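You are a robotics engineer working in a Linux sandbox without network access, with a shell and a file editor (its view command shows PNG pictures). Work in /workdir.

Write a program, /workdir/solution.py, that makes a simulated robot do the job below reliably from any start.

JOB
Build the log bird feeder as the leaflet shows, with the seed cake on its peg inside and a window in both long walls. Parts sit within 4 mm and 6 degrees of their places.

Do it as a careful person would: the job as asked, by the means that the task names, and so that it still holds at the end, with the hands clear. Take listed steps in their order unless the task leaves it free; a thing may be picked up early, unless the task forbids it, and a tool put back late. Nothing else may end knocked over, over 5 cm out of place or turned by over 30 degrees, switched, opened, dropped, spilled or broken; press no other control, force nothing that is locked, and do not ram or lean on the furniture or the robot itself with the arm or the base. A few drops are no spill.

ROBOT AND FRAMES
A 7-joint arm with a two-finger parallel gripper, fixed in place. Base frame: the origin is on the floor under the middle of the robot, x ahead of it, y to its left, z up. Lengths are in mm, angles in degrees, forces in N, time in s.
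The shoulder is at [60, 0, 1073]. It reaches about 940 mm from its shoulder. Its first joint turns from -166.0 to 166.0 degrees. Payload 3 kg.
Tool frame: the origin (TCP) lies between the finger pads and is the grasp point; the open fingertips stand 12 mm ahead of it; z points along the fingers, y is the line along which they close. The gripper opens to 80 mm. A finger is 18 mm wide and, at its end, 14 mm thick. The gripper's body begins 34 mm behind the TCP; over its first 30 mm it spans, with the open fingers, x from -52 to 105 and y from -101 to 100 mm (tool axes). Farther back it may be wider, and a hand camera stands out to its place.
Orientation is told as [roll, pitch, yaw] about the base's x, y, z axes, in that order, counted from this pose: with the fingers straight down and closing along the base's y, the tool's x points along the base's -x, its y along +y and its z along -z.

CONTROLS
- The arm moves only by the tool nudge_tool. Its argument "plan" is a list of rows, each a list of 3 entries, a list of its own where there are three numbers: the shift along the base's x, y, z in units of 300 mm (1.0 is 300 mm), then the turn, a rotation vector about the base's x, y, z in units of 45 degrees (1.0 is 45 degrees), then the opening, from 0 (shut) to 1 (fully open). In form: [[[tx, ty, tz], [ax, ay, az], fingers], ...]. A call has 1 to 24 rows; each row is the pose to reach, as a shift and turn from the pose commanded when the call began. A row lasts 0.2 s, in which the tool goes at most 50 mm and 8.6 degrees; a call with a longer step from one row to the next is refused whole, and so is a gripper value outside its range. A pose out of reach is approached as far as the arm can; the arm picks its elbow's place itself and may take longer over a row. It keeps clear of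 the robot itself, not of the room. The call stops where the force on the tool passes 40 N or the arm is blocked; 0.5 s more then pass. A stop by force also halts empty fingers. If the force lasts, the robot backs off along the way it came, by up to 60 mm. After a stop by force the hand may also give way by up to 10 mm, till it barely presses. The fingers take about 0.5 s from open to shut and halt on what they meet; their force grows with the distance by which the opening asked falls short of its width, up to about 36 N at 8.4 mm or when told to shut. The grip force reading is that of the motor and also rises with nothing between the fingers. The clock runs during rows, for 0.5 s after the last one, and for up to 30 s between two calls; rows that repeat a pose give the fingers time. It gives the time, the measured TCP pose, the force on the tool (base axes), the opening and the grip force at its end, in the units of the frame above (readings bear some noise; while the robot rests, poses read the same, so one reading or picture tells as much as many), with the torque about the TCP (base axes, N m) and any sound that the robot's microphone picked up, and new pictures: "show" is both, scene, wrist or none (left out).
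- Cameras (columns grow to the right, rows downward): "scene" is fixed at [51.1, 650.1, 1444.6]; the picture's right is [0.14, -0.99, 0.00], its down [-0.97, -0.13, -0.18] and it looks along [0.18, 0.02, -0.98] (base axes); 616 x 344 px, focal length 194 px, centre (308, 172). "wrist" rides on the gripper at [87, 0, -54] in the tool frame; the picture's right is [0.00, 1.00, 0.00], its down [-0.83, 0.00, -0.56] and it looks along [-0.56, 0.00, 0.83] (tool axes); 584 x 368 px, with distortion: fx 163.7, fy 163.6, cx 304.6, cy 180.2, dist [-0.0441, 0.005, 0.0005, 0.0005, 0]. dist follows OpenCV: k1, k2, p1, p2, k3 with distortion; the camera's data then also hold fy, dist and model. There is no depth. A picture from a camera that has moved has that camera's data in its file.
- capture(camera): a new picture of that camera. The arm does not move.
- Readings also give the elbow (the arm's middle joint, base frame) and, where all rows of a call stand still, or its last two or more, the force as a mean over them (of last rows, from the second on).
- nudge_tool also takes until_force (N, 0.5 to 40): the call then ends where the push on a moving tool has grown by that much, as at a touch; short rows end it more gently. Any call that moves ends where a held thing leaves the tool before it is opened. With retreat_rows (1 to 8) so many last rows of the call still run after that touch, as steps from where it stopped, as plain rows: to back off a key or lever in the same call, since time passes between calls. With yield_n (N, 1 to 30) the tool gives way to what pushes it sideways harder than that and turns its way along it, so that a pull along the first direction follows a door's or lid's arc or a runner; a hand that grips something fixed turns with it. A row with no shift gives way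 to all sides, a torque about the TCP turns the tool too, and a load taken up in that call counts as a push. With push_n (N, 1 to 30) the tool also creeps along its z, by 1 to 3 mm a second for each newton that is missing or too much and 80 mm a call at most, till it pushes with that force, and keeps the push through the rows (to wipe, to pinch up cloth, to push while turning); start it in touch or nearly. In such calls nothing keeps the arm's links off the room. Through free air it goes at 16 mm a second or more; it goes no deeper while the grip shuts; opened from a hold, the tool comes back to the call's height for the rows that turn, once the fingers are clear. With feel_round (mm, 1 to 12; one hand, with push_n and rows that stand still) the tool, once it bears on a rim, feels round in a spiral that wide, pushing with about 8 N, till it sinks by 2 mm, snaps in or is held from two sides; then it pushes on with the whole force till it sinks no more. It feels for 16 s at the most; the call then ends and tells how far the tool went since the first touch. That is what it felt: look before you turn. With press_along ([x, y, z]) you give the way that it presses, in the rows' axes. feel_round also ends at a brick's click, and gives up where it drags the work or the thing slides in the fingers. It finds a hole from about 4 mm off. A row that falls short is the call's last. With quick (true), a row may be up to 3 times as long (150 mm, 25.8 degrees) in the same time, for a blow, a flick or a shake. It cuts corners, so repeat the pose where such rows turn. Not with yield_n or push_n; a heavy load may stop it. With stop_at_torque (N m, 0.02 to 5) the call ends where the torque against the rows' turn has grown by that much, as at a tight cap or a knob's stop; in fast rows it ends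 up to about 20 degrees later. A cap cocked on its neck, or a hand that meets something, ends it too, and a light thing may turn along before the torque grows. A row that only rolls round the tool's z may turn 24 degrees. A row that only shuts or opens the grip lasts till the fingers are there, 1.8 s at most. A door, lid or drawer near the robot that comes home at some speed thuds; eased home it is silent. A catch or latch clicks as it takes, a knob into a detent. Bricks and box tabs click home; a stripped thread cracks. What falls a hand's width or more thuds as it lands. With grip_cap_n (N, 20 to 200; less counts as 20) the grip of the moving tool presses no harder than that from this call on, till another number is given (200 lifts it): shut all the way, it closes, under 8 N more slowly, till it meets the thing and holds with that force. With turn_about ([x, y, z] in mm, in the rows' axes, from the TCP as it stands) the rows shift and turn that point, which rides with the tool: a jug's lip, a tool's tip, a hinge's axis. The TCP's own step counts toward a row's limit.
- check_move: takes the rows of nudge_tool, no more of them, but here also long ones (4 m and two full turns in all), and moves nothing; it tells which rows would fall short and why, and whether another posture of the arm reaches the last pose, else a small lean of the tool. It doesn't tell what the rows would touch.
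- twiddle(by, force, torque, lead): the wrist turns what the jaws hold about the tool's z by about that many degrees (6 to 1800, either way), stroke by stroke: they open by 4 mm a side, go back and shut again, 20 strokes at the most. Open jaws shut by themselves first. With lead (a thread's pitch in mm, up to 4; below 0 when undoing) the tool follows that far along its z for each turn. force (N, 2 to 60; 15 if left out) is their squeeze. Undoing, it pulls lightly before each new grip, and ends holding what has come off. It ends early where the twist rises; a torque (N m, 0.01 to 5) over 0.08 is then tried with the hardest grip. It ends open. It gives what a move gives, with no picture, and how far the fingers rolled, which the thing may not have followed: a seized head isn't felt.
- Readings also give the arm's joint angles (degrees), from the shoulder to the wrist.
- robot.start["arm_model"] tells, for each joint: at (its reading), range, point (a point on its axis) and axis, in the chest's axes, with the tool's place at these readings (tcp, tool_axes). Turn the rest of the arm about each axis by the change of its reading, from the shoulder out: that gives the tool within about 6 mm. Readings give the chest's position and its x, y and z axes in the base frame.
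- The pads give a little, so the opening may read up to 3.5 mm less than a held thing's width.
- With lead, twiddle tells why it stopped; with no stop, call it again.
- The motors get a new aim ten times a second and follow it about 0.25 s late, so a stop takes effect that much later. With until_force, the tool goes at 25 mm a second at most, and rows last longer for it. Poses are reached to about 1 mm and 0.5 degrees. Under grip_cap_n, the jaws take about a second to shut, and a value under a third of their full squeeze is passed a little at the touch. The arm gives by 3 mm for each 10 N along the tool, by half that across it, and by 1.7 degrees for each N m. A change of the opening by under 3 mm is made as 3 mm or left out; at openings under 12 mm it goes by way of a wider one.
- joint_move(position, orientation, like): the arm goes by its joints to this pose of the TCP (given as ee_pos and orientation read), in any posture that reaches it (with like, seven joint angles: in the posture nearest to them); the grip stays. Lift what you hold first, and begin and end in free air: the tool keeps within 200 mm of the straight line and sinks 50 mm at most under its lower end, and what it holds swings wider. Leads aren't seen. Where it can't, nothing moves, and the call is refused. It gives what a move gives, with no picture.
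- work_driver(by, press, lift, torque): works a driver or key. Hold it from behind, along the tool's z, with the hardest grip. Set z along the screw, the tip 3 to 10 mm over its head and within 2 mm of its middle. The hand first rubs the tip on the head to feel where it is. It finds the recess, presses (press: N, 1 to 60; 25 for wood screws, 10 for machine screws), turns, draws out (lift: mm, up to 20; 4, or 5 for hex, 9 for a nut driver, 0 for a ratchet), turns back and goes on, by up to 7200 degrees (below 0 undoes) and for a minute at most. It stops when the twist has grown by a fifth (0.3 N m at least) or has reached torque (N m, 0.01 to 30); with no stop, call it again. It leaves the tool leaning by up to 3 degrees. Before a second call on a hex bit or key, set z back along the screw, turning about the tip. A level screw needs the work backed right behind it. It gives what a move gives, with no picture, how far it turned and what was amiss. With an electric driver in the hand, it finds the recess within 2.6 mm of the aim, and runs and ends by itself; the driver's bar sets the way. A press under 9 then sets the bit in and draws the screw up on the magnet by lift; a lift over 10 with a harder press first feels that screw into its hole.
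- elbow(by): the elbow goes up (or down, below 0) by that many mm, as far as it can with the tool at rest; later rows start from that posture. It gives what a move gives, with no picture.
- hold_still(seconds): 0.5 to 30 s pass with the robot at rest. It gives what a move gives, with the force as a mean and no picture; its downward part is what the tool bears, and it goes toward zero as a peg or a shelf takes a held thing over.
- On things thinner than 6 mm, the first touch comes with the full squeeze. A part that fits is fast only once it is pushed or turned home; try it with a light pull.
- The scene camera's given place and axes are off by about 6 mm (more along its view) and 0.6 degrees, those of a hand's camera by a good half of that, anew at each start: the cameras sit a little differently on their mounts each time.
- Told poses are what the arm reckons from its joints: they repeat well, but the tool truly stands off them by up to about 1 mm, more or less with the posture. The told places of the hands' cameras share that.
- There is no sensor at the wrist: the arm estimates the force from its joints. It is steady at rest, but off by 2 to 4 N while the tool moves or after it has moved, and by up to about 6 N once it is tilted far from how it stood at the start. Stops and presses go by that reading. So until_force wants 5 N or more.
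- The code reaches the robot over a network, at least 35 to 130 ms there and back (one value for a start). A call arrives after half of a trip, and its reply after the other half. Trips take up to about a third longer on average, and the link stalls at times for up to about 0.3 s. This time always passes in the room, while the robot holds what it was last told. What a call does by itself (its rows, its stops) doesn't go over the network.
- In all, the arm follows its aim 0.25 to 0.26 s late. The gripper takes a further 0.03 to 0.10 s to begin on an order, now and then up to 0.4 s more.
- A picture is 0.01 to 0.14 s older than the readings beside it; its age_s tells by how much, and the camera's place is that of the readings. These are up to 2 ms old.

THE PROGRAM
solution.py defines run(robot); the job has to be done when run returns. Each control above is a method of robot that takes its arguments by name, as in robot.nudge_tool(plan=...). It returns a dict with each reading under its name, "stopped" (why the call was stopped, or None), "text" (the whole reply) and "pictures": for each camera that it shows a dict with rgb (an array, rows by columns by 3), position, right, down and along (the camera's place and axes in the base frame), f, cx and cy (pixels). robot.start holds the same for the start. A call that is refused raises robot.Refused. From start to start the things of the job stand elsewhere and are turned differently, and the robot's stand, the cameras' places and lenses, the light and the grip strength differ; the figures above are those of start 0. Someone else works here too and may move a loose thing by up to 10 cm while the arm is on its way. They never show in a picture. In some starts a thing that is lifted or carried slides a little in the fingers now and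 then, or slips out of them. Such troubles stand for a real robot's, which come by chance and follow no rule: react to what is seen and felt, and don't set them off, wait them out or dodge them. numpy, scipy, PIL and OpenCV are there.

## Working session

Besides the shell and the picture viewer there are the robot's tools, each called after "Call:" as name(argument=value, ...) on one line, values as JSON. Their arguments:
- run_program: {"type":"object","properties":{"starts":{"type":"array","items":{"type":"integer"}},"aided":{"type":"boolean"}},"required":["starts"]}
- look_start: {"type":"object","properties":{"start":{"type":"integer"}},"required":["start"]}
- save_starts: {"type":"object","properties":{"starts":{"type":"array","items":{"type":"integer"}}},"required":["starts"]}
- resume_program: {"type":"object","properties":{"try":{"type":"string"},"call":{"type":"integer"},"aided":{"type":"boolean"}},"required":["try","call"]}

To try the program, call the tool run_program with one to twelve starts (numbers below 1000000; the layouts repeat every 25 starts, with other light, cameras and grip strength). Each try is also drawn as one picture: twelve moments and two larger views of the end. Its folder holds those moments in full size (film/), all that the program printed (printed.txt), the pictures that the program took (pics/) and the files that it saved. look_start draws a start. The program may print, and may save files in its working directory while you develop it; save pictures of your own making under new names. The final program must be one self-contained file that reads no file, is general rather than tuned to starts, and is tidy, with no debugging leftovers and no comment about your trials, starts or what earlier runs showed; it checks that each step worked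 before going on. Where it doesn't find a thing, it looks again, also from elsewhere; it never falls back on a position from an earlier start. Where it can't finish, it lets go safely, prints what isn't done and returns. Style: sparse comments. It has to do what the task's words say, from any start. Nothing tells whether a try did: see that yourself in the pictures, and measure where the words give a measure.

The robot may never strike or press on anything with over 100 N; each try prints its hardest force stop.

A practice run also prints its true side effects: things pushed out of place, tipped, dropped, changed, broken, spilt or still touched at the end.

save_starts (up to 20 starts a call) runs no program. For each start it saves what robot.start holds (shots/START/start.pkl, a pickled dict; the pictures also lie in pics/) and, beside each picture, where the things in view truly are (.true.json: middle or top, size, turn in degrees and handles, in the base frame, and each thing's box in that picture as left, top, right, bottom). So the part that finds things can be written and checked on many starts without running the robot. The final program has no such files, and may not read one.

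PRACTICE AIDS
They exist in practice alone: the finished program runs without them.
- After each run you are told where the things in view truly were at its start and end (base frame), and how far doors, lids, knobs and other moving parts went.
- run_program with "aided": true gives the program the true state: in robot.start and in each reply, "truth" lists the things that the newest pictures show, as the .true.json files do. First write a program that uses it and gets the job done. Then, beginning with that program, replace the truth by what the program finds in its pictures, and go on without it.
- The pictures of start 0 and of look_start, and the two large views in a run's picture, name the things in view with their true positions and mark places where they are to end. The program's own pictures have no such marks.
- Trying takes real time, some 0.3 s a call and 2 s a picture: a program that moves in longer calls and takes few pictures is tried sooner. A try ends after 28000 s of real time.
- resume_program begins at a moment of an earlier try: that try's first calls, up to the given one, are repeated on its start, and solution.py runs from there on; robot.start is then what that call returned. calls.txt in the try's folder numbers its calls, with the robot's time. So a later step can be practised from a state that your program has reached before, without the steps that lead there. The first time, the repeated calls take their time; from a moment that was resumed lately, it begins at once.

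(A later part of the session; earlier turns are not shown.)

```bash
cd /workdir; cat src/d_arm.py; cat src/a_shapes.py
```

```text
# ---------------------------------------------------------------- the arm

OVERVIEW = SHOULDER[2] - 8


def polar(pose):
    roll, pitch, _ = Rotation.from_matrix((pose @ DOWN)[:3, :3]).as_euler("xyz", degrees=True)
    offset = pose[:3, 3] - SHOULDER
    return np.array([norm(offset[:2]), heading(offset), pose[2, 3], twist(pose), pitch, roll])


def from_polar(radius, azimuth, height, yaw=0, pitch=0, roll=0):
    return (shift(*SHOULDER[:2], height) @ turn(Z, azimuth) @ shift(radius)
            @ turn(Z, yaw) @ turn(Y, pitch) @ turn(X, roll) @ DOWN)


def arc(start, goal, pull=0):
    """Poses a row apart on a way round the shoulder, pulled towards it in the middle; a tilted hand is set upright to swing round."""
    a, b = polar(start), polar(goal)
    swung = abs(b[3] - a[3]) > 40 and max(norm(a[4:]), norm(b[4:])) > 25

    def pose(t):
        radius, azimuth, height, yaw, pitch, roll = a + (b - a) * t
        if swung:
            yaw = np.interp(t, (0.15, 0.85), (a[3], b[3]))
            pitch, roll = a[4:] * max(1 - 4 * t, 0) + b[4:] * max(4 * t - 3, 0)
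        return from_polar(max(radius - pull * np.sin(np.pi * t), min(a[0], b[0], 360)), azimuth, height, yaw, pitch, roll)

    def poses(count):
        return np.array([pose(t) for t in np.linspace(0, 1, count + 1)])

    return poses(int(10.5 * max(rows_between(*pair) for pair in itertools.pairwise(poses(10)))) + 1)


def rows_between(start, goal, pace=45):
    step, rotvec = gap(start, goal)
    return max(norm(step) / pace, norm(rotvec) / 8)


def upright_posture(pose):
    """Roughly the joint angles that reach the pose with the elbow on top."""
    radius, azimuth, height, yaw = polar(pose)[:4]
    wrist = np.array([radius - 88, height + 207 - SHOULDER[2]])
    lean, bend = 75.4 - heading(wrist) - corner(UPPER_ARM, norm(wrist), FOREARM), 206.8 - corner(UPPER_ARM, FOREARM, norm(wrist))
    return [float(a) for a in (azimuth, lean, 0, bend, 0, 180 - lean - bend, -yaw)]


class Arm:
    """Keeps track of the commanded pose; poses are those that the hand camera's place implies."""

    def __init__(self, robot):
        self.robot, self.mount, self.offset, self.opening = robot, np.eye(4), np.zeros(3), 80.0
        self.read(robot.start)
        self.aim = self.pose.copy()

    def read(self, reply):
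        roll, pitch, yaw = reply["orientation"]
        self.pose = shift(*self.offset + reply["ee_pos"]) @ turn(Z, yaw) @ turn(Y, pitch) @ turn(X, roll) @ DOWN
        self.width, self.squeeze = reply["width"], reply["finger_force"]
        self.stopped, self.joints = reply["stopped"], reply["joint angles"]

    def run(self, poses, **options):
        """One call through these poses; False if it was stopped or fell short."""
        plan = [[(step / 300).tolist(), (rotvec / 45).tolist(), self.opening / 80]
                for step, rotvec in (gap(self.aim, pose) for pose in poses)]
        self.read(self.robot.nudge_tool(plan=plan, **options))
        line, swing = gap(self.aim, poses[-1])
        miss, tilt = gap(poses[-1], self.pose)
        arrived = not self.stopped and norm(miss) < 5 and norm(tilt) < 3
        if self.stopped and "until_force" in options and norm(line) > 0.5:
            share = np.clip(1 + miss @ line / (line @ line), 0, 1)
            self.aim = moved(self.aim, share * line, share * swing)
        else:
            self.aim = poses[-1] if arrived else self.pose.copy()
        return arrived

    def move(self, *goals, pace=45.0, **options):
        poses = []
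        for start, goal in zip((self.aim,) + goals, goals):
            step, rotvec = gap(start, goal)
            count = int(rows_between(start, goal, pace)) + 1
            poses += [moved(start, step * k / count, rotvec * k / count) for k in range(1, count + 1)]
        return all(self.run(poses[k:k + 24], **options) for k in range(0, len(poses), 24))

    def rise(self, height, **options):
        return self.move(moved(self.aim, height * Z), **options)

    def straighten(self):
        """Brings the elbow back on top, high over the table; a wrist that has flipped over is first bent outward."""
        radius, azimuth, _, yaw = polar(self.aim)[:4]
        flipped = abs(self.joints[4]) > 100 and self.joints[5] < 0
        self.move(moved(self.aim, (OVERVIEW - self.aim[2, 3]) * Z, -50 * flipped * turn(Z, azimuth)[:3, 1]))
        goal = from_polar(np.clip(radius, 400, 750), azimuth, OVERVIEW, np.clip(yaw, -90, 180))
        angles = Rotation.from_matrix((goal @ DOWN)[:3, :3]).as_euler("xyz", degrees=True)
        with contextlib.suppress(self.robot.Refused):
            self.read(self.robot.joint_move(position=(goal[:3, 3] - self.offset).tolist(), orientation=angles.tolist(),
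                                            like=upright_posture(goal)))
            self.aim = self.pose.copy()

    def grip(self, opening):
        self.opening = min(opening, 80.0)
        if not self.run([self.aim] * 3):
            self.run([self.aim] * 2)

    def look(self):
        view = View(self.robot.capture(camera="wrist")["pictures"]["wrist"], self.pose, self.width, self.mount)
        change = view.tool[:3, 3] - self.pose[:3, 3]
        self.offset, self.aim, self.pose = self.offset + change, moved(self.aim, change), view.tool
        return view
"""Builds the log bird feeder in the leaflet's order, guided by the hand camera. Units: mm, degrees, N."""
import contextlib
import copy
import functools
import itertools
from collections import Counter, namedtuple

import cv2
import numpy as np
from numpy.linalg import inv
from scipy.optimize import least_squares
from scipy.spatial.transform import Rotation

X, Y, Z = np.eye(3)


# ---------------------------------------------------------------- poses

def shift(x=0.0, y=0.0, z=0.0):
    pose = np.eye(4)
    pose[:3, 3] = x, y, z
    return pose


def turn(axis, angle=1.0):
    pose = np.eye(4)
    pose[:3, :3] = Rotation.from_rotvec(np.asarray(axis, float) * angle, degrees=True).as_matrix()
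    return pose


def apply(pose, points):
    return np.asarray(points, float) @ pose[:3, :3].T + pose[:3, 3]


def gap(start, goal):
    """Shift and rotation vector from one pose to another, in base axes."""
    rotvec = Rotation.from_matrix(goal[:3, :3] @ start[:3, :3].T).as_rotvec(degrees=True)
    return goal[:3, 3] - start[:3, 3], rotvec


def moved(pose, step, rotvec=(0, 0, 0)):
    out = pose.copy()
    out[:3, :3] = turn(rotvec)[:3, :3] @ pose[:3, :3]
    out[:3, 3] += step
    return out


def norm(v):
    return np.linalg.norm(v, axis=-1)


def wrap(angle, period=360):
    return (angle + period / 2) % period - period / 2


def heading(v):
    return np.degrees(np.arctan2(v[1], v[0]))


def corner(a, b, opposite):
    """The angle between two sides of a triangle."""
    return np.degrees(np.arccos(np.clip((a * a + b * b - opposite ** 2) / (2 * a * b), -1, 1)))


# ---------------------------------------------------------------- solids, as lists of bounding planes

def plane(normal, point):
    normal = np.array(normal, float) / norm(normal)
    return [*normal, normal @ point]


def box(xs, ys, zs):
    return [side for axis, span in zip((X, Y, Z), (xs, ys, zs))
            for side in ([*-axis, -min(span)], [*axis, max(span)])]


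def cone(x, y, zs, radius, top=None, sides=18, squash=1.0):
    lean, scale = 0 if top is None else (radius - top) / (zs[1] - zs[0]), np.array([1, squash, 1])
    ring = [np.array([np.cos(a), np.sin(a), 0]) for a in np.arange(sides) * 2 * np.pi / sides]
    return [[0, 0, -1, -zs[0]], [0, 0, 1, zs[1]]] + [plane(d / scale + lean * Z, d * scale * radius + (x, y, zs[0])) for d in ring]


def log_solids(length, notch, window=0, y=0.0, z=12.0, sides=(1, -1)):
    """An octagonal log with its axis at (y, z); `window` is the side that is cut out, 1 for the top."""
    half, ys = length / 2, (y - 9, y + 9)
    bevels = [plane((0, a, b), (0, y + 4.5 * a, z + 12 * b)) for a in (1, -1) for b in (1, -1)]
    ramp = lambda d: [plane((-d * 13.4, 0, 7.2 * window), (d * 27, 0, z - 1.4 * window))]
    core = (z - 6 * window, z - 1.4 * window) if window else (z - 6 if -1 in sides else z - 1, z + 6)
    solids = [box((-half, half), ys, core)]
    for s in sides:
        zs = (z + 6 * s, z + 12 * s)
        solids += [box((d * (notch + 9.5), d * half), ys, zs) + bevels for d in (1, -1)]
        if s == window:
            solids += [box((0, d * (notch - 9.5)), ys, zs) + bevels + ramp(d) for d in (1, -1)]
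            solids += [box((0, d * half), ys, (z - 1.4 * s, z + 6 * s)) + ramp(d) for d in (1, -1)]
        else:
            solids.append(box((9.5 - notch, notch - 9.5), ys, zs) + bevels)
    return solids


def feet(half, notch, width, depth):
    spans = ((-half, -notch - 9.8), (9.8 - notch, notch - 9.8), (notch + 9.8, half))
    return [box(xs, (-width, width), (0, depth)) for xs in spans]


class Shape:
    """A union of coloured convex solids, with sample points on its edges and faces."""

    def __init__(self, *groups, rings=(), spacing=3.0):
        self.solids = [np.array(s, float) for _, solids in groups for s in solids]
        hues = [hue for hue, solids in groups for _ in solids]
        edges, faces, corners, skin = [], [], [], []
        for planes, hue in zip(self.solids, hues):
            ends = []
            for i, j, a, b in self.segments(planes):
                ends += [a, b]
                count = max(1, round(norm(b - a) / spacing))
                along = (b - a) / norm(b - a)
                points = a + np.outer((np.arange(count) + 0.5) / count, b - a)
                edges += [(p, along, planes[i, :3], planes[j, :3]) for p in points[self.creased(points, planes[i, :3], along)]]
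            corners += ends
            faces += [(p, side[:3], hue) for side in planes for p in self.face_points(planes, side, np.array(ends), 7, 14)]
            skin += [self.face_points(planes, side, np.array(ends), spacing, 200) for side in planes]
        for centre, radius in rings:
            for a in np.arange(12) * np.pi / 6:
                out = np.array([np.cos(a), np.sin(a), 0])
                edges.append((centre + radius * out, np.cross(Z, out), Z, -out))
        self.points, self.along, self.left, self.right = (np.array(column) for column in zip(*edges))
        self.rounded = (self.left * self.right).sum(1) > 0.92
        self.spots, self.normals, self.hues = (np.array(column) for column in zip(*faces))
        self.corners = np.unique(np.round(corners, 2), axis=0)
        self.skin = np.vstack(skin + [self.points, self.corners]).astype(np.float32)
        self.low, self.high = self.corners.min(0), self.corners.max(0)
        self.middle = (self.low + self.high) / 2
        self.radius = norm(self.corners - self.middle).max()

    @staticmethod
    def segments(planes):
        for i, j in itertools.combinations(range(len(planes)), 2):
            along = np.cross(planes[i, :3], planes[j, :3])
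            if norm(along) < 1e-6:
                continue
            along /= norm(along)
            point = np.linalg.solve([planes[i, :3], planes[j, :3], along], [planes[i, 3], planes[j, 3], 0])
            room, rate = planes[:, 3] - planes[:, :3] @ point, planes[:, :3] @ along
            if (room[abs(rate) < 1e-9] < -1e-6).any():
                continue
            first, last = (room[rate < -1e-9] / rate[rate < -1e-9]).max(), (room[rate > 1e-9] / rate[rate > 1e-9]).min()
            if last - first > 0.4:
                yield i, j, point + first * along, point + last * along

    def creased(self, points, normal, along):
        angles = (np.arange(48) + 0.5) * np.pi / 24
        circle = np.outer(np.cos(angles), normal) + np.outer(np.sin(angles), np.cross(along, normal))
        filled = (self.distance(points[:, None] + 0.15 * circle) < 1e-6).mean(1)
        return (abs(filled - 0.5) > 0.03) & (filled < 0.97)

    def face_points(self, planes, side, corners, spacing, most):
        corners = corners[abs(corners @ side[:3] - side[3]) < 1e-4]
        if len(corners) < 3:
            return np.zeros((0, 3))
        u = np.cross(side[:3], Y if abs(side[0]) > 0.9 else X)
        axes = np.array([u, np.cross(side[:3], u)]) / norm(u)
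        flat = corners @ axes.T
        ticks = [a + (b - a) * (np.arange(n) + 0.5) / n
                 for a, b in zip(flat.min(0), flat.max(0)) for n in [int(np.clip((b - a) / spacing, 1, most))]]
        points = np.array(list(itertools.product(*ticks))) @ axes + side[:3] * side[3]
        points = points[(points @ planes[:, :3].T < planes[:, 3] + 1e-4).all(1)]
        return points[self.distance(points + 0.3 * side[:3]) > 0]

    def distance(self, points):
        """A lower bound of the distance to the shape; below zero inside it."""
        return np.min([(points @ planes[:, :3].T - planes[:, 3]).max(-1) for planes in self.solids], axis=0)

    def hides(self, points, eye):
        hidden = np.zeros(len(points), bool)
        rays = eye - points
        rays[abs(rays) < 1e-9] = 1e-9
        a, b = (self.low - points) / rays, (self.high - points) / rays
        near = np.nonzero(np.maximum(np.minimum(a, b).max(1), 0) <= np.maximum(a, b).min(1) + 1e-6)[0]
        points, rays = points[near], rays[near] / norm(rays[near])[:, None]
        for planes in self.solids if len(near) else ():
            rate = rays @ planes[:, :3].T
            reach = (planes[:, 3] - 0.03 - points @ planes[:, :3].T) / np.where(abs(rate) < 1e-9, 1e-9, rate)
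            enter, leave = np.where(rate < -1e-9, reach, -1e9).max(1), np.where(rate > -1e-9, reach, 1e9).min(1)
            hidden[near] |= (enter < leave) & (leave > 0.4)
        return hidden


# ---------------------------------------------------------------- the kit

PALE, BOARD, RUST, DARK, SEED, RED, GREEN, MAT, PAPER = range(9)
SLOPE = 24.0


def gable_solids():
    solids = feet(82.8, 58, 9, 6)
    for d in (1, -1):
        roof = [plane((d * np.tan(np.radians(SLOPE)), 0, 1), (d * 82.8, 0, 15.6))]
        solids += [box((0, d * 82.8), (-9, 9), (6, 35.6)) + roof, box((d * 7.6, d * 82.8), (-9, 9), (35.6, 60)) + roof]
    return solids


def roof_solids():
    spans = ((-81.8, -48.35), (-39.65, 39.65), (48.35, 81.8))
    return ([box(xs, (-52.8, -20.4), (0, 6.5)) for xs in [(-81.8, 81.8)]] + [box(xs, (-20.4, -8.8), (0, 6.5)) for xs in spans]
            + [box((-81.8, 81.8), (-8.8, 52.8), (0, 6.5))])


# Each part has x along its length and its origin under its middle; the floor's is under the cake's peg.
SHAPES = {
    "floor": Shape((BOARD, [box((-90, 90), (-105, 75), (0, 14.9))]),
                   (RUST, [s for y in (44, -44) for s in log_solids(166, 58, y=y, z=16, sides=(1,))]),
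                   (PALE, [cone(0, 0, (14.9, 34.5), 3.9)] + [cone(x, -88, (14.9, 26.7), 2.9) for x in (40, -40)])),
    "cake": Shape((SEED, [cone(0, 0, (0, 23.5), 24.8, sides=30)]), rings=[(z * Z, 5.3) for z in (0, 23.5)]),
    "pinched cake": Shape((SEED, [cone(0, 0, (0.3, 23.5), 24.8, sides=30, squash=0.955)]), rings=[(z * Z, 5.1) for z in (0, 23.5)]),
    "short log": Shape((PALE, log_solids(138, 44))),
    "notch-up log": Shape((RUST, log_solids(166, 58, window=1))),
    "notch-down log": Shape((RUST, log_solids(166, 58, window=-1))),
    "perch": Shape((GREEN, [s for x in (40, -40) for s in (cone(x, 0, (0, 31.8), 7.9), cone(x, 0, (31.8, 34.9), 7.9, 4.9))]
                    + [box((-40, 40), (-4.8, 4.8), (18.6, 28.6))])),
    "gable": Shape((RUST, gable_solids()), (PALE, [cone(x, 0, (30, 47.6), 3) for x in (45, -45)])),
    "ridge": Shape((RED, feet(85.5, 44, 6.8, 7.6) + [box((-85.5, 85.5), (-6.8, 6.8), (7.6, 39.6))])),
    "roof half": Shape((DARK, roof_solids()), (PALE, [box((-81.3, 81.3), (11.3, 22.6), (6.5, 19.4))])),
    "leaflet": Shape((PAPER, [box((-210, 210), (0, 300), (5, 265))
                              + [plane((0, d * 3 ** 0.5, 1), (0, 150, 264.8)) for d in (1, -1)]]), spacing=4),
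}


def piece(kind):
    """The two kinds of window log are one piece, either way up."""
    return "window log" if kind.startswith("notch") else kind
```

```bash
cd /workdir; ls runs | tail -15; d=$(ls -d runs/049*464*); ls $d; head -60 $d/log.txt | cut -c1-220
```

```text
046_start453
047_start470
048_start453
049_start459
049_start460
049_start461
049_start462
049_start463
049_start464
049_start465
049_start466
049_start468
049_start469
049_start471
049_start478
calls.txt
cp_0.pkl
cp_1.pkl
cp_10.pkl
cp_2.pkl
cp_3.pkl
cp_4.pkl
cp_5.pkl
cp_6.pkl
cp_7.pkl
cp_8.pkl
cp_9.pkl
film
film.png
log.txt
pics
printed.txt
rec.pkl
replies.pkl
solution.py
  15   23   34   straighten [22.0, -25.9, -11.5, 145.5, -5.6, 60.1, 4.6] [9.5, -25.4, 0.2, 145.6, 0.3, 59.9, -0.3]
  60  113  241   straighten [47.9, 71.3, 89.6, 138.3, -78.0, 76.0, 49.1] [50.8, 79.4, 114.1, 129.3, -66.5, 101.0, 49.1]
  61  115  243   TRAVEL FAILED [451.46 137.65 890.31   0.    -0.     0.  ] [456.68 136.47 993.35  -0.07  -0.2   -0.2 ] [55.0, 98.7, 110.5, 134.3, -82.1, 110.7, 52.8] ["row 3 (row 3: the arm would meet the robot's body; s
  62  115  266 survey z 740.30 [ 2.84  0.42 -4.22 -0.38 -0.13 -0.03] floor [676.13  10.72 757.55] -90.0 short l:75 short l:75 short l:74 short l:73 roof ha:73 perch:73 ridge:69 short l:69 gable:69 cake:67 short l:66 roof
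  62  115  266 === STEP 0 cake
  62  115  303 pick cake [817. -53. 752.] c3.3 at [ 0.  0. 17.] dir [ 0.  0. -1.] close [0. 1. 0.] open 72
  65  139  317   there True cake 0.57 [-0.44  0.   -0.   -0.    0.    0.  ]
  74  150  332   held 0.41 [-0.15  0.72 -0.22  0.44  1.47 -0.  ] w 47.1
  76  150  335   held 0.46 [ 0.12 -0.15  0.08  0.23  0.19  0.  ] w 47.1
  76  150  335   house True [0.75] [ 0.25  0.43 -0.11  0.   -0.    0.03]
  76  150  335   slot [ 0.  0. -0. -0.  0. -0.]
  78  152  337   insert from [ 0.05  1.17 22.78  0.27  0.26  0.33]
  79  154  338 STOP stopped in row 6: the held thing left the tool; the commanded pose is now the measured one [690.7, 10.2, 786.4] [-1.2, 1.7, 2.2] 47.1
  79  154  338      down [ 0.3   0.74 13.28  0.27  0.26  0.33] [-1.2, 1.7, 2.2]
  80  156  340      ring [ 0.79  0.68 11.78  0.27  0.26  0.93] [-1.0, 0.6, 1.0]
  81  158  343      down [0.83 0.81 1.78 0.27 0.26 0.93] [-0.9, 0.7, 2.0]
  82  160  345      ring [0.66 0.71 0.58 0.27 0.26 0.93] [0.7, 1.2, 1.6]
  83  161  347      down [ 0.76  0.54 -1.92  0.27  0.26  0.93] [-0.1, -0.2, 2.8]
  83  161  347   inserted -1.9
  87  165  353   house True [0.74] [-0.12  0.08  0.05  0.   -0.    0.  ]
  87  165  353   slot [ 0.  0.  0. -0. -0. -0.]
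  87  165  354     seat cake 0.68 [ 0.93  0.75 -0.59 -0.4   0.81  0.02] 1.8
  87  165  354   seated 0.68 [ 0.93  0.75 -0.    0.   -0.    0.02]
  89  170  360   straighten [-56.3, 67.4, 68.5, 104.0, -72.4, 64.9, 69.2] [1.2, 14.4, -0.3, 100.5, -0.1, 65.1, 30.9]
  89  170  360 === STEP 1 short log
  89  170  362 pick short log [515.   7. 752.] c1.3 at [ 0.  0. 20.] dir [ 0.  0. -1.] close [0. 1. 0.] open 40
  91  176  369   there True short log 0.76 [-0.01  0.33  0.   -0.   -0.   -0.2 ]
  94  181  373   grip 17.1 42.7
  97  187  383   held 0.72 [-0.17  0.52  0.51 -0.07  0.01  0.03] w 17.1
  99  188  386   held 0.71 [ 0.08 -0.06  0.1   0.18 -0.06 -0.06] w 17.1
  99  188  386   house True [0.67] [-0.77 -0.35  0.41  0.    0.    0.03]
  99  188  386   slot [ 0.  0. -0.  0. -0.  0.]
 101  190  388   insert from [0.73 0.08 8.79 0.21 0.15 0.02]
 102  191  390      down [ 1.36 -0.12  6.39  0.21  0.05  0.02] [-1.0, 0.1, 1.6]
 103  194  396      ring [ 1.4  -0.02  6.29  0.21 -0.05  0.02] [-2.1, 0.1, 5.1]
 104  196  399      ring [ 1.2  -0.02  5.19  0.22  0.25 -0.18] [-1.4, -0.2, 1.6]
 105  198  401      down [ 1.8   0.18  0.29  0.21 -0.05 -0.08] [-1.7, -1.0, 1.8]
 105  198  401   inserted 0.3
 109  202  407   house True [0.71] [ 0.22  1.27 -0.28  0.    0.    0.19]
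 109  202  407   slot [ 0.  0.  0. -0.  0. -0.]
 109  202  407     seat short log 0.78 [-0.73 -0.23  0.59  0.14  0.14 -0.45] 1.2
 109  202  407   seated 0.78 [-0.73 -0.23  0.   -0.   -0.   -0.45]
 109  202  412 pick short log [540. 222. 752.] c1.6 at [-18.   0.  20.] dir [ 0.  0. -1.] close [0. 1. 0.] open 40
 111  210  417   there True short log 0.78 [ 0.25  0.06  0.    0.    0.   -0.16]
 114  214  422   grip 17.1 42.9
 117  218  428   held 0.76 [-0.28  0.32  0.63  0.02 -0.01 -0.2 ] w 17.1
 119  219  430   held 0.75 [-0.03  0.19  0.14 -0.01 -0.05  0.11] w 17.1
 119  219  430   house True [0.7] [ 0.47 -0.03  0.06  0.   -0.    0.07]
 119  219  430   slot [ 0.  0.  0.  0. -0.  0.]
 121  221  432   insert from [ 0.69  0.1   8.86  0.21  0.04 -0.23]
 122  223  434      down [ 0.39 -0.07  6.46  0.21  0.04 -0.13] [-1.0, -0.2, 2.4]
 123  225  437      ring [ 1.26 -0.1   4.53  0.21  0.14 -0.23] [-1.7, -0.3, 1.6]
 124  226  439      down [ 1.09  0.03  1.16  0.21  0.04 -0.13] [-0.2, 1.2, 1.3]
 125  228  443      ring [ 0.95  0.19  1.02  0.01 -0.16  0.27] [0.7, 0.7, 4.4]
 126  231  446      ring [ 0.65  0.09  1.02  0.01 -0.16  0.27] [-3.6, 0.1, 3.9]
 127  234  450      ring [ 1.12  0.02  0.99  0.11 -0.06  0.27] [-4.7, 2.1, 5.8]
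 127  234  450   inserted 1.0
 131  238  455   house True [0.72] [-0.25  0.99 -0.18  0.   -0.   -0.11]
 131  238  455   slot [ 0.  0.  0. -0. -0. -0.]
 131  238  455     seat short log 0.71 [-1.07 -0.36  0.81  0.19  0.35 -0.12] 1.7
```

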